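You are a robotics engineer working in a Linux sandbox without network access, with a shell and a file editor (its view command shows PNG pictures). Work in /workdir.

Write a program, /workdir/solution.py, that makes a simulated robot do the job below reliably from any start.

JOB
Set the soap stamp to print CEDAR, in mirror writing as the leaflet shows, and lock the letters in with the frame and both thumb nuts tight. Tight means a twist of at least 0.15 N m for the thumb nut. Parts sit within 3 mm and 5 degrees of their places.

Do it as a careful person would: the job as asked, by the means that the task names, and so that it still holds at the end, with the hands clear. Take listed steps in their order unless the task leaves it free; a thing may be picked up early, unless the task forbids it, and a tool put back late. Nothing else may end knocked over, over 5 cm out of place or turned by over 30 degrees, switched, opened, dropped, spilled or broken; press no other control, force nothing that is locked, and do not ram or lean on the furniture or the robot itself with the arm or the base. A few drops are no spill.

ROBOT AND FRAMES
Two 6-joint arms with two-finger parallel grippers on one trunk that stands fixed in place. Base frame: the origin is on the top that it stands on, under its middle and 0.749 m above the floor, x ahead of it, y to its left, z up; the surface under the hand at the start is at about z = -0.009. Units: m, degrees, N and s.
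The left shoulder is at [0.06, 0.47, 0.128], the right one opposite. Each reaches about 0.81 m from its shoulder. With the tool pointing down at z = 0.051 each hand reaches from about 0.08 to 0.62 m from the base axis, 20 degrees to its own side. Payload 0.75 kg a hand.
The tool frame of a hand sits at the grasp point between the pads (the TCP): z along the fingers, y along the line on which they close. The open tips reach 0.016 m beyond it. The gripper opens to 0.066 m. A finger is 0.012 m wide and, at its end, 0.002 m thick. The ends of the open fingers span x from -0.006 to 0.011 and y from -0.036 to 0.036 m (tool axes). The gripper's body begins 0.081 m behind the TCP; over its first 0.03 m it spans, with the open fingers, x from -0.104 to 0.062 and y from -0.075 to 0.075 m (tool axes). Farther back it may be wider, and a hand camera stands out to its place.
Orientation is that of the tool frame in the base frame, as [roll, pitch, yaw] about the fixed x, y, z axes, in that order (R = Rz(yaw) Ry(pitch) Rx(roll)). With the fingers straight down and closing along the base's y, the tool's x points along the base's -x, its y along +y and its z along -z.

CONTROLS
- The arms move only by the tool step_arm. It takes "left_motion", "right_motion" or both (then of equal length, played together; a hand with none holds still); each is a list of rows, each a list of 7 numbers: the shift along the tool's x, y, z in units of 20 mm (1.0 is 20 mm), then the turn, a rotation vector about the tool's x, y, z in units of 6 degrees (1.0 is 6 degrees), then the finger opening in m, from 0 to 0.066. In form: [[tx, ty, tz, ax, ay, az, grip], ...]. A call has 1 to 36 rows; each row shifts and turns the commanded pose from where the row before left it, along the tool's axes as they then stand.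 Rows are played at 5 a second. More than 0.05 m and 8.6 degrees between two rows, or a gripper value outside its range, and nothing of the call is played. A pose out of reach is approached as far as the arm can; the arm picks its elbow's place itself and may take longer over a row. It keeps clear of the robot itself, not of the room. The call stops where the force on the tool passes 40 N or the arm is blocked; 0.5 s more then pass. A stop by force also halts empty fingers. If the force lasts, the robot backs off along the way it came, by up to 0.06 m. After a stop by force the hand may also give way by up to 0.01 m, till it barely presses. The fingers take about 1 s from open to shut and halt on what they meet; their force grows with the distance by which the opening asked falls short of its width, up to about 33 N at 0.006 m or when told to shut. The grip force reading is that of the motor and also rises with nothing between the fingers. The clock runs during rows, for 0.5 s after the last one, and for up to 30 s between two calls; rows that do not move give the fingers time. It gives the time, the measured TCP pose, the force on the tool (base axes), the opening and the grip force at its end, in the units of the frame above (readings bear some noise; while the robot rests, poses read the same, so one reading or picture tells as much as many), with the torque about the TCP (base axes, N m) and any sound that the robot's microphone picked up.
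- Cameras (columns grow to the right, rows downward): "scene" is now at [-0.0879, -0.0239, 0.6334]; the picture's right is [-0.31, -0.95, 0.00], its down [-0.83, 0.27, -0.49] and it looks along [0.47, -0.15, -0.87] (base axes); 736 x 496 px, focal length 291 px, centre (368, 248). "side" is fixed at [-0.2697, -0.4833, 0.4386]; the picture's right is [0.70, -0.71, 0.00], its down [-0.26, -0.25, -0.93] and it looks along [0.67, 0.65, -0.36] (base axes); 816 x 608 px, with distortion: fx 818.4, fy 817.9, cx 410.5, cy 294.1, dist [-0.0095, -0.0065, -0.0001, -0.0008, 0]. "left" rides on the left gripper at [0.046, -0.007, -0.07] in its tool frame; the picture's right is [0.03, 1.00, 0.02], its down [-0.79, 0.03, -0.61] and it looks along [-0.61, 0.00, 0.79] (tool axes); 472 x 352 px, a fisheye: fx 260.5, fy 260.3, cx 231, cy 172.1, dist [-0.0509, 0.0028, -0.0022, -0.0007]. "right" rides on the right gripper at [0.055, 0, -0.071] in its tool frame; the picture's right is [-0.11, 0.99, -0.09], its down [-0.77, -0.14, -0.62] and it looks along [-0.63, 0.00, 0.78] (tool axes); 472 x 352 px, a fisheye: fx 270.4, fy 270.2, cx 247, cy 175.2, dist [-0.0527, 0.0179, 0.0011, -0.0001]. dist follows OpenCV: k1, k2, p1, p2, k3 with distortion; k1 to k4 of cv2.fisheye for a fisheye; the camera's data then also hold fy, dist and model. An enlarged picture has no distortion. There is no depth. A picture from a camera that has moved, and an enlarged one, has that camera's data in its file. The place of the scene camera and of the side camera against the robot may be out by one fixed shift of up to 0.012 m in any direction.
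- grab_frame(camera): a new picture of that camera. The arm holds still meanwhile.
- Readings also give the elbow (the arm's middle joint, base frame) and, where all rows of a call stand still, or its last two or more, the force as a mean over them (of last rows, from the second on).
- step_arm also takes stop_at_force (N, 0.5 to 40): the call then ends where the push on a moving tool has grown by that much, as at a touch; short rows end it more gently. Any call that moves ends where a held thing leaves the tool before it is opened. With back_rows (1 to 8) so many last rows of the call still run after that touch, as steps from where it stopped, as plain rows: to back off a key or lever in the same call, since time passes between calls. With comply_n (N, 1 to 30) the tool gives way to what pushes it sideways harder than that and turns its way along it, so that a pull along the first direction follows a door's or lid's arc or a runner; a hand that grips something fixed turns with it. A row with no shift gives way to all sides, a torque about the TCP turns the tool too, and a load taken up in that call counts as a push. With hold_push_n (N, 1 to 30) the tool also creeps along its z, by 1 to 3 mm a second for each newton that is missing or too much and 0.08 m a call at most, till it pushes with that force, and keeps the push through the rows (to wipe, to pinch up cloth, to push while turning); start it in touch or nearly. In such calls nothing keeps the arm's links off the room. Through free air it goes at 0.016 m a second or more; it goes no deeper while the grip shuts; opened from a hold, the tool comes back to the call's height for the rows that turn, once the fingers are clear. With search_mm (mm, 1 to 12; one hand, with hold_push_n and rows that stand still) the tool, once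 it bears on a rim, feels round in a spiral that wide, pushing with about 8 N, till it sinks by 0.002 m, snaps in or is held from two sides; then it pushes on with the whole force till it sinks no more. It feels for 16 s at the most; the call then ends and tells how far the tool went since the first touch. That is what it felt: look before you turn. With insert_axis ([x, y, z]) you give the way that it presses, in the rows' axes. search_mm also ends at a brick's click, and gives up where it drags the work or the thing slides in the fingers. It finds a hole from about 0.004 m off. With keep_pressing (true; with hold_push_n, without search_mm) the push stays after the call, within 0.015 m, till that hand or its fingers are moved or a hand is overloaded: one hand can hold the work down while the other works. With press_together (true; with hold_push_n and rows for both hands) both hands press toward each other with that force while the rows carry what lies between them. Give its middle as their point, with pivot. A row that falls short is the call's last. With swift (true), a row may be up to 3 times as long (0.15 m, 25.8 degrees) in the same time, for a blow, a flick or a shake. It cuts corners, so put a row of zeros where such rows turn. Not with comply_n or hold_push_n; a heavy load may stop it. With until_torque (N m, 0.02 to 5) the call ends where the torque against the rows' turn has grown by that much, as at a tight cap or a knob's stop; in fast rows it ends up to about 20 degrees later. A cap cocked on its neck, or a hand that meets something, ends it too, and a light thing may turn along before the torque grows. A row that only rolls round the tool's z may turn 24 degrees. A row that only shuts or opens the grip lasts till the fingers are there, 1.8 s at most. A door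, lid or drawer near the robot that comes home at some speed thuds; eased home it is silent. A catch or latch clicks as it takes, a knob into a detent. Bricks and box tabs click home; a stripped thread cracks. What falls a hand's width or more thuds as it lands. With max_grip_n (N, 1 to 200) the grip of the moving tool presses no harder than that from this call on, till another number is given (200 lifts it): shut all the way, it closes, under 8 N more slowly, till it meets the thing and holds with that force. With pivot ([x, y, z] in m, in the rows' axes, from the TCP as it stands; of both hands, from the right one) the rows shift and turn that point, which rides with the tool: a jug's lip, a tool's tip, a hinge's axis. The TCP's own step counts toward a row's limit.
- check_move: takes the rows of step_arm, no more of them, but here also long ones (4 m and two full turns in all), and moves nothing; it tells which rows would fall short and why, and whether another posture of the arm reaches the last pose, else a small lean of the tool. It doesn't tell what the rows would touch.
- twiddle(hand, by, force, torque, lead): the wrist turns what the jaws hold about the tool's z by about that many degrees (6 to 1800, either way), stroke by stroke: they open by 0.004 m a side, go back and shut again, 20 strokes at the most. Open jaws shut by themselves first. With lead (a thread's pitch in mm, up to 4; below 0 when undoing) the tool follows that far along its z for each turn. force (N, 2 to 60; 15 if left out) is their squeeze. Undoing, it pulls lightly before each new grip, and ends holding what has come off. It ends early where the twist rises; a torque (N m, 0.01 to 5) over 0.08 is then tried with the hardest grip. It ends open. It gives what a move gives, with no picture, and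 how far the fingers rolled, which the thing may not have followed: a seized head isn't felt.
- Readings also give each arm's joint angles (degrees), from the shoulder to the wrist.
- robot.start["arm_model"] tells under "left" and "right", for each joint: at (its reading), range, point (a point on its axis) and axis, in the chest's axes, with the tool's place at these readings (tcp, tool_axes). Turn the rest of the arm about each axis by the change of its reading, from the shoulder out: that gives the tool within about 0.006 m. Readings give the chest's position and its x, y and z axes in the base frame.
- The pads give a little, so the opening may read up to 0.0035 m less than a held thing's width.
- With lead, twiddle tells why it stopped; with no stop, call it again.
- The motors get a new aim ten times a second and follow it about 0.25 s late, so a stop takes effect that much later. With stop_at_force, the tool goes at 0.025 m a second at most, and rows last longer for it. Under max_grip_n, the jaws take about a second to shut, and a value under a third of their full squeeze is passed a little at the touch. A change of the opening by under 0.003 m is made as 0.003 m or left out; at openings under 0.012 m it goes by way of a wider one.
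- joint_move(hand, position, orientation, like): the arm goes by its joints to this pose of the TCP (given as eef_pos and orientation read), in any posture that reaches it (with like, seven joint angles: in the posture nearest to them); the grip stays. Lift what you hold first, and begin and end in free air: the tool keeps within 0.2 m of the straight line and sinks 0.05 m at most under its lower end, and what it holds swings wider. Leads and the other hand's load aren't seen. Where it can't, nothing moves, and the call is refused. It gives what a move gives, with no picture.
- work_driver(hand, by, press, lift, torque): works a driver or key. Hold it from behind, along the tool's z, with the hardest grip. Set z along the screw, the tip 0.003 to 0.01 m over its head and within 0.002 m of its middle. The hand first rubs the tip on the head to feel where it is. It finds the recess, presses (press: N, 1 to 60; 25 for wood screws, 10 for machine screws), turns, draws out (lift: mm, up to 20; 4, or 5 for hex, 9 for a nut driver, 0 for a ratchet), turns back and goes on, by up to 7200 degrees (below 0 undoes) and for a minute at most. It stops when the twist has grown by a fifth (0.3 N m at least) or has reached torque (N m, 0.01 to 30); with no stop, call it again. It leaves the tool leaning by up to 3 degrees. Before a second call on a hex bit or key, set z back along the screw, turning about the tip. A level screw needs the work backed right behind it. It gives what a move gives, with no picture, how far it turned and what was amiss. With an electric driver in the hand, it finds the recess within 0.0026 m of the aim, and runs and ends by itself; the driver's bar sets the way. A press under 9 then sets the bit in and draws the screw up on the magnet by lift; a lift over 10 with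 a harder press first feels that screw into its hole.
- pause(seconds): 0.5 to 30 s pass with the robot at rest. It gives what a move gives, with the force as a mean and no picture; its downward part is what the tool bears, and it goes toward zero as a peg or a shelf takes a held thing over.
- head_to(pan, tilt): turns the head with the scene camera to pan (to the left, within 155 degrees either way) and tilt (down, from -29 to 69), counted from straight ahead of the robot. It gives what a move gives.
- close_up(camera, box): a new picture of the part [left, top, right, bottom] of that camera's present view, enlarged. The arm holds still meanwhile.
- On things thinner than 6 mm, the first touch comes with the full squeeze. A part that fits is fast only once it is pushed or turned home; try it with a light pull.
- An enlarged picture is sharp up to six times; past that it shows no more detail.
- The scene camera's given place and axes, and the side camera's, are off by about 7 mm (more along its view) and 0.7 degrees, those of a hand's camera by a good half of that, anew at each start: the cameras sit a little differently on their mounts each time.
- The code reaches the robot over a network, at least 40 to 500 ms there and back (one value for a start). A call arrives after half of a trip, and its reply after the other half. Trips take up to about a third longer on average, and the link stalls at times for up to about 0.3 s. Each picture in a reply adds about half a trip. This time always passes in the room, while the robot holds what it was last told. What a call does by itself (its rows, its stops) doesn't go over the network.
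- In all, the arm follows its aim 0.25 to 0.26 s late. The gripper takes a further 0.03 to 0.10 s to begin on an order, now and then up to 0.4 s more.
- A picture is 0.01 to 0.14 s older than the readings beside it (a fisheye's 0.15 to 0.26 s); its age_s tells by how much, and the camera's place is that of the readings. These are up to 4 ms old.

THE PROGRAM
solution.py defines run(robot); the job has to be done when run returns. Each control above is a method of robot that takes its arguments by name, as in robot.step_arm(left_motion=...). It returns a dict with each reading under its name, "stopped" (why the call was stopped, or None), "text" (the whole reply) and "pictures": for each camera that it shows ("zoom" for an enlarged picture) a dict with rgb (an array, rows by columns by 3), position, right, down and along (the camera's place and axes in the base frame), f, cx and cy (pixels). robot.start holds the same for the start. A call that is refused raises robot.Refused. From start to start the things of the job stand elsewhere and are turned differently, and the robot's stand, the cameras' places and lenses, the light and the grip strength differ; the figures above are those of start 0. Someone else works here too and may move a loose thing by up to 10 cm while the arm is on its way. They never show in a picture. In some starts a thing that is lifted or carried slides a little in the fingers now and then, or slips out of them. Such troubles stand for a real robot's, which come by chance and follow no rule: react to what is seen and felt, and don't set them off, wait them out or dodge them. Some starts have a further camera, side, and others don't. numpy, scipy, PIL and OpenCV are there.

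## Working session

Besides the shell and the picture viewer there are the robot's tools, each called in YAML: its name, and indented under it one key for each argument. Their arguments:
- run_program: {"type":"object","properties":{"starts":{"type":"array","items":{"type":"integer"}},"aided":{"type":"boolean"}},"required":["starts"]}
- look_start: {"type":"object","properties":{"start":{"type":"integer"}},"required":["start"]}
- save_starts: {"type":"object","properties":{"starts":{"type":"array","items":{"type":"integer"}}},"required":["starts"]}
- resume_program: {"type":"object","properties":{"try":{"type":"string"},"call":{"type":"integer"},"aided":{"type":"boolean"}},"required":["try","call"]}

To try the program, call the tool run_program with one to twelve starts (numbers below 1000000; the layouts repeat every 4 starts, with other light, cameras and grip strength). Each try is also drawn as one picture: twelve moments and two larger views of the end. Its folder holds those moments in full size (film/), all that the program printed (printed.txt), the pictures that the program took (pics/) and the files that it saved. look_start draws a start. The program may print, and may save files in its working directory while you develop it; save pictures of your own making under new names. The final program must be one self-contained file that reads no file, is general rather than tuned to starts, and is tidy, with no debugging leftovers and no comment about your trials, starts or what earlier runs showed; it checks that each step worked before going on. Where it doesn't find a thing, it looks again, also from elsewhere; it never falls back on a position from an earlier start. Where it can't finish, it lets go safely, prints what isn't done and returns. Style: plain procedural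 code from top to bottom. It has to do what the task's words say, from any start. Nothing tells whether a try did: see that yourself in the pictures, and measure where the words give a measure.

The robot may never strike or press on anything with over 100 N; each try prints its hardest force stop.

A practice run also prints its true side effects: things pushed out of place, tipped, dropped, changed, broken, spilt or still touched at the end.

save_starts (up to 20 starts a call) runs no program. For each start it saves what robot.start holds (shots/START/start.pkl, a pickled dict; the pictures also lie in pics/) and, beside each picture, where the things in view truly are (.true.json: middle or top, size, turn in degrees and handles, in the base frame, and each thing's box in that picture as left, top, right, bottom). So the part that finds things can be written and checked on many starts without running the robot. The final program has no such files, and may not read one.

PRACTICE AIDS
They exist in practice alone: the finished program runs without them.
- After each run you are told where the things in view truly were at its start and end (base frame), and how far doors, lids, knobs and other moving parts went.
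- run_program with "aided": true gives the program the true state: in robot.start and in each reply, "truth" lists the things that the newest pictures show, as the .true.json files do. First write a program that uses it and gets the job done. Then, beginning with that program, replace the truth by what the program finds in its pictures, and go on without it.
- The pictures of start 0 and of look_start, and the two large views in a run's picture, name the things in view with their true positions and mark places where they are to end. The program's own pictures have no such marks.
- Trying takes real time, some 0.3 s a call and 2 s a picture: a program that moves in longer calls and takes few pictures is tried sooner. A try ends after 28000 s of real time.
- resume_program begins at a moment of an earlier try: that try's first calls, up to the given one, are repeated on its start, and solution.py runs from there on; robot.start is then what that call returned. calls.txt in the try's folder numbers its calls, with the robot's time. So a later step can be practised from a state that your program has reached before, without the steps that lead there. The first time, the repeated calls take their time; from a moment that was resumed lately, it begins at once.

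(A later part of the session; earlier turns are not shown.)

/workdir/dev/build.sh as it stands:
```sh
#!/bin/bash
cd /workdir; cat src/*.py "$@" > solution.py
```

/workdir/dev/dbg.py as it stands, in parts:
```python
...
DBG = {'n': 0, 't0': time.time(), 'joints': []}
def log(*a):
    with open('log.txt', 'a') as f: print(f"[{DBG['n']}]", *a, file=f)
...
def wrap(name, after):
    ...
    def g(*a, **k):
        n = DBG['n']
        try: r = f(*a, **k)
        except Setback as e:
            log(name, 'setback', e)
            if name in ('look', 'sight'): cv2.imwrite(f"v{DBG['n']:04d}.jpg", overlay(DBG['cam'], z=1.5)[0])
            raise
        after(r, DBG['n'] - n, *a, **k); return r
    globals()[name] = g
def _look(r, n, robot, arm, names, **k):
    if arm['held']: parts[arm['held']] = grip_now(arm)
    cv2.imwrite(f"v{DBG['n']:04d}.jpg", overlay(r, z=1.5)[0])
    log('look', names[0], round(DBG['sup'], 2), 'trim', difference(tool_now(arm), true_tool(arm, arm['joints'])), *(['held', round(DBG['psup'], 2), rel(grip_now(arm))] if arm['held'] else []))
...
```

```bash
cd /workdir && cat src/d_look.py src/e_plan.py
```

```text
# ---------------------------------------------------------------- looking

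def scene_spots(points):
    lens = world["lens"]
    local = carry(inv(world["scene"]), np.array(points, float))
    return local[:, :2] / local[:, 2:] * lens["f"] + [lens["cx"], lens["cy"]]


def scene_camera(robot, middles, zoom):
    """Enlarged pictures of the scene camera round these pixels."""
    size = np.array(world["lens"]["rgb"].shape[1::-1])
    half, views = np.ceil(size / zoom / 2), []
    for middle in middles:
        middle = np.clip(np.round(middle), half, size - half)
        reply = robot.close_up(camera="scene", box=[int(v) for v in (*(middle - half), *(middle + half))])
        views.append(prepare(reply["pictures"]["zoom"]))
    return {"pose": world["scene"], "views": views, "fingers": []}


def scan(robot, middle, zoom, count):
    """A square of so many by so many overlapping scene pictures round a point."""
    step = 0.78 * np.array(world["lens"]["rgb"].shape[1::-1]) / zoom
    tiles = np.array(list(itertools.product(range(count), repeat=2))) - (count - 1) / 2
    return scene_camera(robot, scene_spots([middle]) + tiles * step, zoom)


def close_ups(robot, names):
    """Fully enlarged scene pictures that together show these parts."""
    room, tiles = np.array(world["lens"]["rgb"].shape[1::-1]) / 5.6 - 8, []
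    for name in sorted(names, key=lambda name: parts[name][1, 3]):
        spots = scene_spots(carry(scaled(parts[name]), shapes[name]["corners"]))
        for k, tile in enumerate(tiles):
            if (np.ptp(np.r_[tile, spots], axis=0) < room).all():
                tiles[k] = np.r_[tile, spots]
                break
        else:
            tiles.append(spots)
    return scene_camera(robot, [(tile.min(0) + tile.max(0)) / 2 for tile in tiles], 5.6)


def flat_spread(name, shift=2.0):
    return [shift, shift, 0, 0, 0, 0 if name in NUTS else 2.5 * shift if name in LETTERS else shift]


def kind(name):
    return "nut" if name in NUTS else "block" if name in LETTERS else name


def over_holder(place):
    return (abs((inv(parts["holder"]) @ place)[:2, 3]) < sized((HOLDER_X, HOLDER_Y))).all()


def discover(camera, name, floor=0.0):
    """The best place for a part among those that look like it and are not taken by another of its kind."""
    best = (0.0, None)
    for score, place in candidates(camera, name, floor, 8 if name in NUTS else 3):
        if over_holder(place) != (floor >= sized(POCKET_FLOOR)):
            continue
        if any(other != name and kind(other) == kind(name) and norm((there - place)[:2, 3]) < sized(11)
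               for other, there in parts.items()):
            continue
        place, confirmed = fit_part(camera, name, place, flat_spread(name, 2.5))
        if confirmed > 0.6 and score > 0.5 and score + confirmed > best[0]:
            best = (score + confirmed, place)
    return best


def find_kit(robot, pan, down):
    """Find all parts with the scene camera, and that camera's pose over the board."""
    parts.clear()
    take_readings(robot.head_to(pan=pan, tilt=down))
    take_readings(robot.pause(seconds=1))
    world["lens"] = robot.grab_frame(camera="scene")["pictures"]["scene"]
    world["scene"] = stated_pose(world["lens"])
    world["eye"] = eye = world["scene"][:3, 3].copy()
    camera, fits = scan(robot, (300, 0, 0), 2.2, 1), []
    for world["scale"] in (0.88, 0.98, 1.08, 1.18, 1.3):
        for score, place in candidates(camera, "holder", count=1):
            place, confirmed = fit_part(camera, "holder", place, [12, 6, 20, 0, 0, 2], tries=2000)
            ratio = eye[2] / (eye[2] - place[2, 3])
            place[:3, 3] = eye + ratio * (place[:3, 3] - eye)
            fits.append((confirmed + score, world["scale"] * ratio, place))
    if not fits:
        return False
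    _, world["scale"], parts["holder"] = max(fits, key=lambda fit: fit[0])
    camera = scan(robot, parts["holder"][:3, 3] + (35, 0, 0), 4.6, 2)
    for name in ("frame",) + NUTS + tuple(LETTERS):
        _, place = discover(camera, name, 7.5 * (name == "frame"))
        if place is not None:
            parts[name] = place
    fit_layout(camera)
    world["scene"] = camera["pose"]
    for name in list(parts):
        if support(camera, visible_edges(camera, name, parts[name])) < 0.65:
            del parts[name]
    return all(name in parts for name in ("holder", "frame") + NUTS + tuple(WORD))


def hand_camera(robot, arm, half=118):
    """An enlarged picture of what lies at and below the fingertips."""
    lens = arm["lens"]
    top = max(0, int(lens["cy"]) - 172)
    corners = [int(lens["cx"]) - half, top, int(lens["cx"]) + half, min(top + 2 * half, len(lens["rgb"]))]
    view = prepare(robot.close_up(camera=arm["hand"], box=corners)["pictures"]["zoom"])
    return {"pose": tool_now(arm) @ camera_seat(arm), "views": [view],
            "fingers": finger_frames(inv(camera_seat(arm)), arm["gap"])}


def within_reach(arm, position, radius):
    out = position[:2] - arm["points"][0, :2]
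    return np.r_[arm["points"][0, :2] + out * min(1, radius / norm(out)), position[2]]


def fly_over(robot, arm):
    """Pictures of the kit from a few sides, each with the arm's joint readings and finger gap."""
    shots, arm["grip"] = [], np.eye(4)
    for (x, y, z), angle in VIEWS:
        position = within_reach(arm, parts["holder"][:3, 3] + (x, y * arm["side"], z), 520)
        move(robot, arm, pointing_down(position, angle * arm["side"]), rest=3)
        shots.append((arm["joints"], arm["gap"], hand_camera(robot, arm, 140)))
    return shots


def calibrate(robot, arm):
    """Learn where a hand's camera sits and how the arm's joint readings are off."""
    shots = fly_over(robot, arm)
    gap = np.mean([gap for _, gap, _ in shots])
    edges = np.concatenate([moved_edges(frame, shapes["finger"]["edges"]) for frame in finger_frames(np.eye(4), gap)])
    camera = {"pose": arm["seat"], "views": [shot["views"][0] for _, _, shot in shots]}
    tip, spread = np.array([PAD_X, 0, TIP]), np.array([4, 4, 4, 0.25, 0.25, 0.25])
    camera["pose"] = inv(search(camera, edges, tip, spread, 3000)) @ camera["pose"]
    arm["seat"] = camera["pose"] = inv(align(camera, edges, tip, spread)) @ camera["pose"]
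    if support(camera, edges) < 0.6:
        raise Setback(f"the {arm['hand']} camera does not show its fingers clearly")
    good = 0
    for arm["joints"], _, camera in shots:
        camera.update(pose=tool_now(arm) @ camera_seat(arm), fingers=finger_frames(inv(camera_seat(arm)), gap))
        spread = np.array([3, 3, 3, 0.7, 0.7, 0.7] if good else [8, 8, 8, 3, 3, 3])
        if fit_camera(camera, parts, tool_now(arm)[:3, 3], spread, 2000 if good else 10000) > 0.65:
            learn(arm, camera["pose"])
            good += 1
    if good < 3:
        raise Setback(f"the {arm['hand']} camera does not show the kit where the scene camera does")


def settle_scale():
    """Give the map the true size that the arms' travel has shown."""
    ratio = 1 / (1 + world["errors"][6] / 100)
    shift = world["eye"] * (ratio - 1)
    for frame in [*parts.values(), world["scene"]]:
        frame[:3, 3] = frame[:3, 3] * ratio - shift * (1, 1, 0)
    world["scale"] *= ratio
    world["errors"][2] += shift[2]
    world["errors"][6] = 0
    world["doubt"] -= np.outer(world["doubt"][6], world["doubt"][6]) / world["doubt"][6, 6]


def get_ready(robot, attempt):
    forget_calibration(robot)
    if not find_kit(robot, (0, 12, -12)[attempt % 3], (58, 52)[attempt % 2]):
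        raise Setback("not all parts were found")
    for arm in arms.values():
        calibrate(robot, arm)
        park(robot, arm)
    settle_scale()
    world["first places"] = {name: place.copy() for name, place in parts.items()}


def on_holder(name):
    return inv(parts["holder"]) @ parts[name]


def resting():
    return [name for name in parts if all(arm["held"] != name for arm in arms.values())]


def stamp():
    """The holder and the parts that rest on it."""
    return [name for name in resting() if over_holder(parts[name])]


def see_held(camera, arm):
    """Measure how the held part sits in the fingers; tells whether it is seen there."""
    name, tool = arm["held"], tool_now(arm)
    for width, tries in ((1, 600), (2.5, 4000)):
        place, confirmed = fit_part(camera, name, grip_now(arm), width * np.array([1.5, 1.5, 1.5, 2.5, 2.5, 2.5]),
                                    carry(tool, np.array([PAD_X, 0, TIP])), tries)
        if confirmed > 0.65:
            parts[name], arm["grip"] = place, inv(tool) @ place
            return True
    return False


def look(robot, arm, names, least=0.6):
    """Take a picture with a hand's camera, and from it the hand's pose against these parts."""
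    camera = hand_camera(robot, arm)
    if arm["held"] and not see_held(camera, arm):
        raise Setback(f"{arm['held']} is not seen in the fingers")
    expected, tip = camera["pose"], carry(tool_now(arm), np.array([PAD_X, 0, TIP]))
    for width, tries in ((1, 800), (3, 4000)):
        camera["pose"] = expected
        if fit_camera(camera, names, tip, np.array([1.5 * width] * 2 + [1.5, 0.25, 0.25, 0.6 * width]), tries) > least:
            arm["trim"] = camera["pose"] @ inv(expected) @ arm["trim"]
            return camera
    raise Setback(f"{names[0]} is not where it was")


def refit(camera, name, shift):
    """Follow a part that may have slid by about so much; tells whether it is there."""
    place, confirmed = fit_part(camera, name, parts[name], flat_spread(name, shift))
    if confirmed > 0.6:
        parts[name] = place
    return confirmed > 0.6


def sight(robot, arm, name):
    """Measure a loose part from close by."""
    camera = hand_camera(robot, arm)
    for spread, tries in (([1.5, 1.5, 1.2, 0.2, 0.2, 2], 800), ([5, 5, 6, 4, 4, 6], 6000)):
        place, confirmed = fit_part(camera, name, parts[name], spread[:5] + [spread[5] * (name not in NUTS)],
                                    tries=tries)
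        if confirmed > 0.7:
            parts[name] = place
            return
    raise Setback(f"{name} is not where it was")


def follow_stamp(camera, guesses, shift):
    """Move the holder, with all that is on it, to the first of these places that the pictures confirm."""
    riders, old = {name: on_holder(name) for name in stamp()}, parts["holder"]
    for guess in guesses:
        parts.update({name: guess @ ride for name, ride in riders.items()})
        found = refit(camera, "holder", shift)
        parts.update({name: (parts["holder"] if found else old) @ ride for name, ride in riders.items()})
        if found:
            return True
    return False


def find_again(camera, name):
    """Search these pictures for a part that is no longer at its place; tells whether it was found."""
    if name == "holder":
        guesses = [place @ spin(180 * (place[:3, 0] @ parts[name][:3, 0] < 0)) for _, place in candidates(camera, name)]
        guesses += [laid_flat(place @ inv(on_holder(letter)), 0) for letter in stamp() if letter in WORD
                    for _, place in candidates(camera, letter, float(sized(POCKET_FLOOR)), 1)]
        return follow_stamp(camera, guesses, 3)
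    floors = {"block": [sized(POCKET_FLOOR), sized(HOLDER_TOP)], "nut": [sized(FRAME_SEAT + FRAME_TOP), sized(STUD_TOP)],
              "frame": [world["first places"]["frame"][2, 3], sized(FRAME_SEAT)]}[kind(name)]
    _, place = max((discover(camera, name, float(floor)) for floor in [0] + floors), key=lambda find: find[0])
    if place is not None:
        parts[name] = place
    return place is not None


def wider_views(robot):
    """Ever wider pictures of the table, then those of the hands from above."""
    for zoom, count in ((4.6, 2), (4.2, 3)):
        yield scan(robot, world["first places"]["holder"][:3, 3] + (35, 0, 0), zoom, count)
    for arm in arms.values():
        if not arm["held"]:
            shots = fly_over(robot, arm)
            park(robot, arm)
            yield from (camera for _, _, camera in shots)


def survey(robot):
    """Check with the scene camera that each part is where it was, and seek those that are not."""
    camera = close_ups(robot, resting())
    if not follow_stamp(camera, [parts["holder"]], 1.5):
        if not any(find_again(wider, "holder") for wider in wider_views(robot)):
            raise Setback("the holder is not found")
        camera = close_ups(robot, resting())
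    for name in resting()[1:]:
        place, confirmed = fit_part(camera, name, parts[name], flat_spread(name, 1.5))
        if confirmed > 0.65:
            if name not in stamp() or norm(difference(place, parts[name])[:2]) > 2:
                parts[name] = place
        elif not any(find_again(wider, name) for wider in wider_views(robot)):
            if name in STEPS:
                raise Setback(f"{name} is not found")
            del parts[name]


# ---------------------------------------------------------------- choosing a hand and a grip

def width_of(name):
    return 2 * sized({"block": BLOCK_Y, "frame": FRAME_Y, "nut": NUT_R}[kind(name)])


def hand_points(gap):
    """Points on the fingers, the gripper's body and the camera, in the tool's frame."""
    points = [(x, side * y, TIP - back) for side in (1, -1) for back in (0, 5, 10, 16, 24, 33, 43)
              for x in np.linspace(-1.5 - 0.36 * back, 8.3 + 0.2 * back, 4)
              for y in gap / 2 + np.linspace(0.1 * back, 1.5 + 0.45 * back, 3)]
    points += itertools.product(np.linspace(-104, 62, 9), np.linspace(-75, 75, 9), [-81])
    points += itertools.product((45, 75), (-25, 0, 25), [-66])
    return np.array(points)


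def clearance(points, besides):
    """How far these points stay from the other parts."""
    least = np.inf
    for name in resting():
        if name != besides:
            local = carry(inv(scaled(parts[name])), points)
            least = min(least, *[(local @ solid[:, :3].T + solid[:, 3]).max(1).min() for solid in shapes[name]["solids"]])
    return sized(least)


def at_carry_height(place):
    return up(sized(POCKET_FLOOR + LETTER_TOP) + 10 - place[2, 3]) @ place


def effort(arm, name, place, grip):
    """How awkward it is to hold a part at this place with this grip; infinite where it cannot be done."""
    tool = place @ inv(grip)
    high = joints_for(arm, at_carry_height(place) @ inv(grip))
    if high is None or high[2] < 31 or abs(high[5]) > 167 - NUT_TURN * (name in NUTS) or joints_for(arm, tool) is None:
        return np.inf
    room = clearance(carry(tool, hand_points(width_of(name) + 9)), name)
    return max(0, 70 - high[2]) / 20 + max(0, 6 - room) ** 2 / 8 + abs(high[5]) / 300 - 0.3 * tool[0, 0]


def likenesses(name, place):
    """The poses in which a part is as good as in this one."""
    return [place @ spin(a) for a in range(0, 360, {"block": 360, "frame": 180, "nut": 20}[kind(name)])]


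def grip_for(name, lean=0, flip=0):
    """The pose of a part in the tool's frame when it is taken from above."""
    height = {"block": sized(BLOCK_TOP) - 8.5, "frame": max(-1, 1.5 - parts[name][2, 3]), "nut": sized(NUT_TOP) - 7.5}
    return (pose((1 if name in NUTS else PAD_X, 0, TIP), (0, lean, 0))
            @ inv(pointing_down((0, 0, height[kind(name)]), flip)))


def easiest(arm, name, grip, places):
    return min([(effort(arm, name, place, grip), place) for place in places], key=lambda way: way[0])


def free_spots(name, near):
    """Poses on the board with room for this part and the fingers; near tells how handy a point is."""
    first = world["first places"]
    if name == "frame":
        return likenesses(name, first[name])
    points = np.concatenate([carry(scaled(first[each]), shapes[each]["corners"])[:, :2] for each in first])
    outline = ConvexHull(points).equations
    spots = [np.array([x, y, 0]) for x, y in itertools.product(*map(np.arange, points.min(0), points.max(0), (10, 10)))
             if (outline @ (x, y, 1) < 0).all()
             and (abs(carry(inv(first["frame"]), np.array([x, y, 0]))[:2]) > sized((FRAME_X + 20, FRAME_Y + 35))).any()]
    spots.sort(key=lambda spot: near(spot) + 20 * max(0, sized(NUT_R) + 22 - clearance(spot + [[0, 0, 6]], name)))
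    return [pose(spot, (0, 0, angle)) for spot in spots[:3] for angle in range(0, 360, 30)]


def overreach(arm, grip, point):
    """Roughly how far a point lies beyond the arm's easy reach with this grip."""
    return norm(point[:2] - arm["points"][0, :2]) - 520 - 200 * norm(grip[2, :2])


def plan(name, goals):
    """The arm, grip, start and end that bring a part most easily to one of these goals, or else to a free spot
    from which a second grip does."""
    ways = []
    for arm, flip, lean in itertools.product(arms.values(), (0, 180)[:1 + (name in WORD)], (0, 12, -12, 24, -24)):
        grip = grip_for(name, lean, flip)
        (taking, start), (leaving, goal) = [easiest(arm, name, grip, places)
                                            for places in (likenesses(name, parts[name]), goals)]
        leaving += np.inf if name in NUTS and lean else abs(lean) / 6
        ways.append((taking + abs(lean) / 12, leaving, arm, grip, start, goal))
    choices = [(taking + leaving, *way) for taking, leaving, *way in ways]
    _, leaving, taker, last_grip, _, _ = min(ways, key=lambda way: way[1])
    for taking, _, giver, grip, start, _ in sorted(ways, key=lambda way: way[0]):
        if taking + leaving + 5 < min(choice[0] for choice in choices):
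            spots = free_spots(name, lambda at: max(overreach(giver, grip, at), overreach(taker, last_grip, at)))
            choices += [(taking + leaving + 2 + effort(giver, name, spot, grip)
                         + easiest(taker, name, last_grip, likenesses(name, spot)[::3])[0], giver, grip, start, spot)
                        for spot in spots]
    cost, *way = min(choices, key=lambda choice: choice[0])
    if cost == np.inf:
        raise Setback(f"no hand can bring {name} to its place")
    return way
```

```bash
cd /workdir && cat src/f_job.py
```

```text
# ---------------------------------------------------------------- taking and leaving parts

def travel(robot, arm, place):
    arm["trim"] = np.eye(4)
    move(robot, arm, at_carry_height(place), rest=2)


def rise(robot, arm):
    """Go straight up till the hand and its load clear all parts."""
    start = grip_now(arm)
    for lift in (12, 30):
        if start[2, 3] + lift < at_carry_height(start)[2, 3]:
            move(robot, arm, up(lift) @ start, pace=8.0)
    move(robot, arm, at_carry_height(start), pace=15.0)


def reach_round(robot, arm, name, grip):
    """Bring the open fingers down on both sides of a part."""
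    arm.update(grip=grip, opening=min(66, width_of(name) + 14))
    travel(robot, arm, parts[name])
    over = sized(shapes[name]["corners"][:, 2].max()) - carry(inv(grip), np.array([PAD_X, 0, TIP]))[2] + 8
    for height in (over, 3):
        if is_seated(name):
            inspect(robot, arm)
        else:
            sight(robot, arm, name)
        room = clearance(carry(parts[name] @ inv(grip), hand_points(width_of(name))), name)
        arm["opening"] = min(66, width_of(name) + np.clip(room, 9, 14))
        move(robot, arm, up(height) @ parts[name], pace=8.0)


def close_on(robot, arm, name):
    if settle(robot, arm, parts[name], [0.6 if name in NUTS else 1.0, 1.0, 1.4, 0.8, 0.8, 1.0]) > 2:
        raise Setback(f"the fingers do not get round {name}")
    set_fingers(robot, arm, 0, max_grip_n=18 if name in NUTS else 25)
    if not -5 < arm["gap"] - width_of(name) < 2:
        raise Setback(f"the fingers did not close on {name}")
    arm["held"] = name


def let_go(robot, arm, height):
    """Leave the held part to rest at this height, and rise from it."""
    name, arm["held"] = arm["held"], None
    parts[name] = laid_flat(grip_now(arm), height)
    set_fingers(robot, arm, arm["gap"] + 10)
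    rise(robot, arm)


def put_down(robot, arm, spot):
    travel(robot, arm, spot)
    see_held(hand_camera(robot, arm), arm)
    move(robot, arm, up(6) @ spot, pace=8.0)
    sink(robot, arm, spot[2, 3])
    let_go(robot, arm, spot[2, 3])


def lay_aside(robot, arm):
    name, grip = arm["held"], arm["grip"]
    spots = free_spots(name, lambda at: norm(at - parts["holder"][:3, 3]) + 2 * max(0, overreach(arm, grip, at)))
    put_down(robot, arm, easiest(arm, name, grip, spots)[1])


def withdraw(robot, arm):
    if not arm["parked"] and "aim" in arm:
        if not arm["held"] and arm["opening"] == 0 and arm["gap"] > 3:
            set_fingers(robot, arm, arm["gap"] + 10)
        if grip_now(arm)[2, 3] < at_carry_height(np.eye(4))[2, 3] - 6:
            rise(robot, arm)
        here = tool_now(arm)[:3, 3]
        move(robot, arm, pose(within_reach(arm, here + (0, 0, 50), 480) - here) @ grip_now(arm))
    park(robot, arm)
    check_held(arm)


# ---------------------------------------------------------------- the steps of the leaflet

def seat(x, z, y=0.0):
    return parts["holder"] @ pose(sized((x, y, z)))


def slot(letter):
    return (2 - WORD.index(letter)) * LETTER_PITCH


def goals_of(name):
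    if name in WORD:
        return [seat(slot(name), POCKET_FLOOR)]
    if name == "frame":
        return likenesses(name, seat(0, FRAME_SEAT))
    own, other = (on_holder(nut)[0, 3] * (1 + 100 * is_seated(nut)) for nut in sorted(NUTS, key=name.__ne__))
    return [seat(np.sign(own - other) * STUD_X, STUD_TOP) @ spin(angle + NUT_TURN / 2) for angle in (0, 180)]


def is_seated(name):
    """Whether a part is at its place; for a nut, anywhere on a stud."""
    if name in NUTS:
        return norm(abs(on_holder(name)[:2, 3]) - sized((STUD_X, 0))) < 2 and tilt(parts[name]) < 5
    misses = [difference(parts[name], goal) for goal in goals_of(name)]
    return any(norm(miss[:3]) < 2.3 and norm(miss[3:]) < 4 for miss in misses)


def row_extent(letters):
    """The lowest and highest x and y of these blocks' bodies on the holder, in kit units."""
    body = sized(box((-BLOCK_X, BLOCK_X), (-BLOCK_Y, BLOCK_Y), (0,))[0])
    corners = np.concatenate([carry(on_holder(letter), body) for letter in letters])[:, :2] / sized(1)
    return np.array([corners.min(0), corners.max(0)])


def is_done(name):
    """Whether a part needs no more work; till the frame is on, a letter also has to be in line with its window."""
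    if name in NUTS or name not in resting() or not is_seated(name):
        return name in world["tight"]
    return name == "frame" or is_done("frame") or (abs(row_extent(name)) < (WINDOW_X - 0.2, WINDOW_Y - 0.4)).all()


def inspect(robot, arm):
    """Measure the parts on the holder from just above."""
    camera = look(robot, arm, ["holder"])
    for name in stamp()[1:]:
        refit(camera, name, 0.8)


def next_to_neighbour(letter):
    """The x on the holder at which a block touches the one before it, in kit units."""
    before = WORD[:WORD.index(letter)]
    return on_holder(before[-1])[0, 3] / sized(1) - 2 * BLOCK_X if before else slot(letter)


def enter_pocket(robot, arm, letter):
    """Lower a block into the mouth of the pocket, clear of its neighbour."""
    travel(robot, arm, seat(slot(letter) - 3, 0))
    look(robot, arm, stamp())
    x = next_to_neighbour(letter)
    entry = max(x - 3, (x + BLOCK_X - POCKET_X) / 2)
    for z in (POCKET_FLOOR + LETTER_TOP + 3, HOLDER_TOP + 14, HOLDER_TOP + 5):
        move(robot, arm, seat(x - 3, z), pace=8.0)
        settle(robot, arm, seat(x - 3, z), [1.3, 1.5, 2.5, 1, 1, 1])
    for _ in range(4):
        look(robot, arm, stamp())
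        settle(robot, arm, seat(entry, HOLDER_TOP - 1), [max(0.4, 0.35 * sized(x - entry)), 0.6, 2, 1, 1, 0.6], 5)
        if sink(robot, arm, sized(HOLDER_TOP - 3)) < 2.3:
            return
        heave(robot, arm, 5)
    raise Setback(f"{letter} does not enter the pocket")


def set_letter(robot, arm, letter):
    """Bring a block that hangs in the pocket up to its neighbour, and leave it on the pocket's floor."""
    x = np.clip(next_to_neighbour(letter), slot(letter), slot(letter) + 0.8)
    look(robot, arm, stamp())
    settle(robot, arm, seat(x, POCKET_FLOOR), [0.5, 0.35, 2, 1, 1, 0.5], 4, run_up=False)
    if sink(robot, arm, sized(POCKET_FLOOR)) > 3:
        raise Setback(f"{letter} does not go down in the pocket")
    let_go(robot, arm, sized(POCKET_FLOOR))
    inspect(robot, arm)


def lower_frame(robot, arm, goal, slack, run_up):
    """Aim the frame from just above a pose and lower it past it; where it catches, lift it and tell so."""
    settle(robot, arm, goal, slack, 3.5, run_up, tries=10)
    sink(robot, arm, goal[2, 3] - 3.5)
    see_held(hand_camera(robot, arm), arm)
    window = carry(grip_now(arm), sized(box((-WINDOW_X, WINDOW_X), (-WINDOW_Y, WINDOW_Y), (0,))[0]))
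    if window[:, 2].max() < goal[2, 3] - 1.2:
        return True
    heave(robot, arm, goal[2, 3] + 4 - grip_now(arm)[2, 3])
    return False


def set_frame(robot, arm, goal):
    """Lower the frame's window over the row of letters, then its holes over the studs."""
    turned, tops = inv(seat(0, FRAME_SEAT)) @ goal, POCKET_FLOOR + BLOCK_TOP
    travel(robot, arm, goal)
    look(robot, arm, stamp())
    move(robot, arm, seat(0, tops + 6) @ turned, pace=8.0)
    for attempt in range(5):
        camera = look(robot, arm, stamp(), 0.45)
        for letter in WORD * (attempt > 0):
            refit(camera, letter, 0.5)
        low, high = row_extent(WORD)
        (x, y), room = (low + high) / 2, sized((WINDOW_X, WINDOW_Y) - (high - low) / 2)
        if lower_frame(robot, arm, seat(x, tops, y) @ turned, [*np.clip(0.4 * room, 0.3, 0.6), 1.5, 2, 0.8, 0.3], True):
            break
    else:
        raise Setback("the frame catches on the letters")
    if not any(lower_frame(robot, arm, seat(0, STUD_TOP - 1.5) @ turned, [0.6, 0.6, 2, 2, 0.8, 0.4], False)
               for _ in range(4)):
        raise Setback("the frame catches on the studs")
    settle(robot, arm, up(3.5) @ goal, [1, 1, 1.5, 2.5, 1.2, 1], run_up=False, tries=4)
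    let_go(robot, arm, goal[2, 3])
    inspect(robot, arm)


def roll(robot, arm, angle):
    """Turn the hand clockwise about its own axis; tells the twist that the wrist then bears."""
    way = np.sign(arm["axes"][5] @ arm["tool"][:3, 2])
    return play(robot, arm, [arm["aim"] + np.eye(6)[5] * way * angle], rest=2)[arm["hand"] + "_torque"][2]


def start_nut(robot, arm, nut, goal):
    """Set a nut on its stud and give it its first turn; let go only once it is seen to run true."""
    def runs_true():
        look(robot, arm, stamp())
        miss = difference(grip_now(arm), goal)
        return norm(miss[:2]) < 0.55 and miss[2] < 3 and tilt(grip_now(arm)) < 3

    travel(robot, arm, goal)
    look(robot, arm, stamp())
    for _ in range(6):
        move(robot, arm, up(6) @ goal, pace=8.0)
        look(robot, arm, stamp())
        settle(robot, arm, goal, [0.5, 0.5, 1.6, 1, 1, 3], 4)
        sink(robot, arm, goal[2, 3] - 0.5)
        if runs_true():
            roll(robot, arm, NUT_TURN)
            if runs_true():
                parts[nut], arm["held"] = goal, None
                set_fingers(robot, arm, width_of(nut) + 10)
                return
        heave(robot, arm, 5)
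    raise Setback(f"{nut} does not take the thread")


def nut_gap(robot, arm, nut):
    """Measure how high a nut stands above the frame."""
    camera = look(robot, arm, [name for name in stamp() if name != nut])
    for height, tries in ((1, 500), (4, 3000)):
        place, confirmed = fit_part(camera, nut, parts[nut], [0.4, 0.4, height, 0.5, 0.5, 0], tries=tries)
        if confirmed > 0.6:
            parts[nut] = laid_flat(place, place[2, 3])
            return place[2, 3] - sized(FRAME_SEAT + FRAME_TOP)
    raise Setback(f"{nut} is not seen on its stud")


def tighten(robot, arm, force):
    """Turn the nut on with a firm grip; tells whether it stood the twist that counts as tight."""
    opening = arm["opening"]
    set_fingers(robot, arm, 0, max_grip_n=force)
    twists = [roll(robot, arm, angle) for angle in (6, 3, 3)]
    while len(twists) < 9 and np.mean(twists[-3:]) < TIGHT:
        twists.append(roll(robot, arm, 3))
    set_fingers(robot, arm, opening)
    return np.mean(twists[-3:]) >= TIGHT


def screw_nut(robot, arm, nut):
    """Run a nut down in short strokes with a light grip, then tighten it."""
    arm.update(grip=grip_for(nut), opening=width_of(nut) + 10)
    wide, third = arm["opening"] / 1000, NUT_TURN / 3 / 6
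    stroke = [[0] * 7] + [[0] * 5 + [third, 0]] * 3 + [[0] * 6 + [wide]] + [[0] * 5 + [-third, wide]] * 3
    gaps, force, proofs = [], 18, 0
    while len(gaps) < 6 or gaps[-1] < max(2, gaps[-6] - 0.7) and force < 32:
        gaps.append(nut_gap(robot, arm, nut))
        if settle(robot, arm, parts[nut], [0.9, 0.9, 1.5, 1.2, 1.2, 2], run_up=False, tries=8) > 2.5:
            raise Setback(f"the fingers do not get round {nut}")
        if proofs or len(gaps) > 2 and gaps[-3] - 0.5 < gaps[-1] < 2:
            force += 1
            if tighten(robot, arm, min(force, 25)):
                proofs += 1
                if proofs == 2:
                    world["tight"].append(nut)
                    return
                continue
            move(robot, arm, parts[nut])
        take_readings(robot.step_arm(**{arm["hand"] + "_motion": stroke * 4}, max_grip_n=8))
    raise Setback(f"{nut} does not come tight")


def do_step(robot, name):
    """Work on one part: bring it nearer or to its place, or finish it there."""
    seated, goals = is_seated(name), goals_of(name)
    if seated and name in NUTS:
        arm, grip, _, parts[name] = plan(name, [laid_flat(goal, parts[name][2, 3]) for goal in goals])
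        reach_round(robot, arm, name, grip)
        return screw_nut(robot, arm, name)
    arm, grip, parts[name], end = plan(name, goals)
    final = any(end is goal for goal in goals)
    if final and name == "frame":
        arm.update(grip=grip, opening=60)
        travel(robot, arm, end)
        inspect(robot, arm)
        if not all(map(is_done, WORD)):
            return
    reach_round(robot, arm, name, grip)
    close_on(robot, arm, name)
    if seated:
        heave(robot, arm, 3)
        return set_letter(robot, arm, name)
    rise(robot, arm)
    if not final:
        put_down(robot, arm, end)
    elif name in WORD:
        enter_pocket(robot, arm, name)
        set_letter(robot, arm, name)
    elif name == "frame":
        set_frame(robot, arm, end)
    else:
        start_nut(robot, arm, name, end)
        screw_nut(robot, arm, name)


def clear_hands(robot):
    """Park both arms, empty, and bring the map of the parts up to date."""
    for arm in sorted(arms.values(), key=lambda arm: arm["parked"]):
        withdraw(robot, arm)
        if arm["held"]:
            survey(robot)
            lay_aside(robot, arm)
            withdraw(robot, arm)


def run(robot):
    build_shapes()
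    set_up_arms(robot)
    world["tight"] = []
    for attempt in range(len(STEPS) + 16):
        try:
            clear_hands(robot)
            if "first places" not in world:
                get_ready(robot, attempt)
            survey(robot)
            if all(map(is_done, STEPS)):
                print("The stamp is set to CEDAR, with the frame on and both nuts tight.")
                return
            do_step(robot, next(name for name in STEPS if not is_done(name)))
        except (Setback, robot.Refused) as trouble:
            print("Trying again:", trouble)
    try:
        clear_hands(robot)
    except (Setback, robot.Refused) as trouble:
        print("The hands could not be cleared:", trouble)
    print("Not done:", ", ".join(name for name in STEPS if not is_done(name)) or "the last check")
```

```bash
cd /workdir && python - <<'E'
import re
s=open('dev/dbg.py').read()
s=s.replace("def _look(r, n, robot, arm, names, **k):","def _look(r, n, robot, arm, names, *a, **k):")
s=s.replace("""        after(r, DBG['n'] - n, *a, **k); return r""","""        try: after(r, DBG['n'] - n, *a, **k)
        except Exception as e: log('DEBUG ERROR', name, repr(e))
        return r""")
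open('dev/dbg.py','w').write(s)
E
dev/build.sh dev/dbg.py && python -c "import ast;ast.parse(open('solution.py').read())" && ls; ls runs | tail -12; df -h /workdir | tail -1; grep -n -i -E "setback|FIND" runs/020_start10/log.txt runs/020_start12/log.txt
```

```text
dev
m.png
m2.png
pics
runs
shots
solution.py
src
start0
t1.py
018_start5
018_start6
018_start7
019_start4
020_start10
020_start11
020_start12
020_start13
020_start14
020_start15
020_start8
020_start9
/dev/vda        252G  3.0G   79G   4% /
runs/020_start10/log.txt:131:[155] sight setback A is not where it was
runs/020_start10/log.txt:132:[155] do_step setback A is not where it was
runs/020_start10/log.txt:135:[163] FIND A True [ 165.61  216.18    0.     -0.     -0.   -173.59]
runs/020_start12/log.txt:133:[154] sight setback A is not where it was
runs/020_start12/log.txt:134:[154] do_step setback A is not where it was
runs/020_start12/log.txt:140:[166] FIND A True [ 243.94 -203.3     0.      0.      0.    125.31]
```

```bash
cd /workdir && sed -n 125,140p runs/020_start10/log.txt; echo; sed -n 128,145p runs/020_start12/log.txt
```

```text
[149] DONE D True 32
[150] move [0.27 0.94 1.3  0.04 0.16 0.24] droop [-0.04  1.01  0.3  -0.03  0.49  0.05]
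[153]    refit holder 0.99 [ 0.  0.  0. -0.]
[153] CHECKPOINT 153 251
[153] PLAN A left lean 0 from [215.89 234.47   0.  ] 24 to [228.19 103.97  13.2 ] 102
[154] move [ 0.76 -1.18 -1.42 -0.03 -0.01 -0.08] droop [ 0.06  1.05  0.71  0.01 -0.15  0.01]
[155] sight setback A is not where it was
[155] do_step setback A is not where it was
[156] move [-1.79  0.11  4.69  0.52  0.44  0.05] droop [ 0.03  0.7   0.55 -0.2   0.05  0.13]
[159]    refit holder 0.99 [-0.  0.  0.  0.]
[163] FIND A True [ 165.61  216.18    0.     -0.     -0.   -173.59]
[163] CHECKPOINT 163 269
[163] PLAN A left lean 0 from [165.61 216.18   0.  ] 6 to [228.18 103.99  13.2 ] 102
[164] move [ 1.73 -2.18 -1.48 -0.04 -0.21 -0.22] droop [ 0.03  0.95  0.82  0.12 -0.12 -0.14]
[165] sight A 0.95 [ 164.77  216.29    0.68    0.1    -0.03 -173.55]
[166] move [-2.03  3.87  2.56  0.75  0.39 -0.13] droop [ 0.01  0.87  0.6  -0.   -0.26 -0.17]

[150] CHECKPOINT 150 256
[150] PLAN A right lean 0 from [ 257.95 -119.71    0.  ] 119 to [279.17  44.96  13.1 ] -107
[151] move [-0.1  -1.49  0.91 -0.51  0.02  0.14] droop [ 0.03  1.01  0.52 -0.17 -0.17  0.01]
[152] sight A 0.98 [ 257.63 -118.97    0.11   -0.18   -0.1   119.12]
[153] move [ 1.01 -0.43  1.18 -0.32 -0.35 -0.37] droop [ 0.03  0.87  0.6  -0.09 -0.36  0.18]
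[154] sight setback A is not where it was
[154] do_step setback A is not where it was
[155] move [ 0.09  2.09  1.02  0.36 -0.01 -0.04] droop [ 0.06  0.78  0.62  0.03 -0.12  0.12]
[156] move [-0.5  -0.16  0.46  0.11  0.14  0.19] droop [ 0.04  0.82  0.51 -0.    0.05 -0.05]
[157] move [-0.3  -0.38 -0.06  0.02  0.08 -0.21] droop [-0.    0.86  0.46 -0.09  0.1   0.06]
[158] move [ 0.9   0.93  0.75 -0.08 -0.13  0.32] droop [ 0.07  0.76  0.52 -0.05  0.06 -0.05]
[162]    refit holder 0.99 [0. 0. 0. 0.]
[166] FIND A True [ 243.94 -203.3     0.      0.      0.    125.31]
[166] CHECKPOINT 166 279
[166] PLAN A right lean 0 from [ 243.94 -203.3     0.  ] 125 to [279.17  44.95  13.1 ] -107
[167] move [-0.26 -0.91  1.11 -0.37 -0.1  -0.06] droop [-0.04  0.97  0.52 -0.02 -0.1  -0.  ]
[168] sight A 0.98 [ 243.09 -203.21   -0.04   -0.25    0.03  124.91]
[169] move [ 0.17 -0.97  1.2  -0.16  0.09 -0.03] droop [-0.    0.94  0.41 -0.11 -0.03  0.1 ]
```

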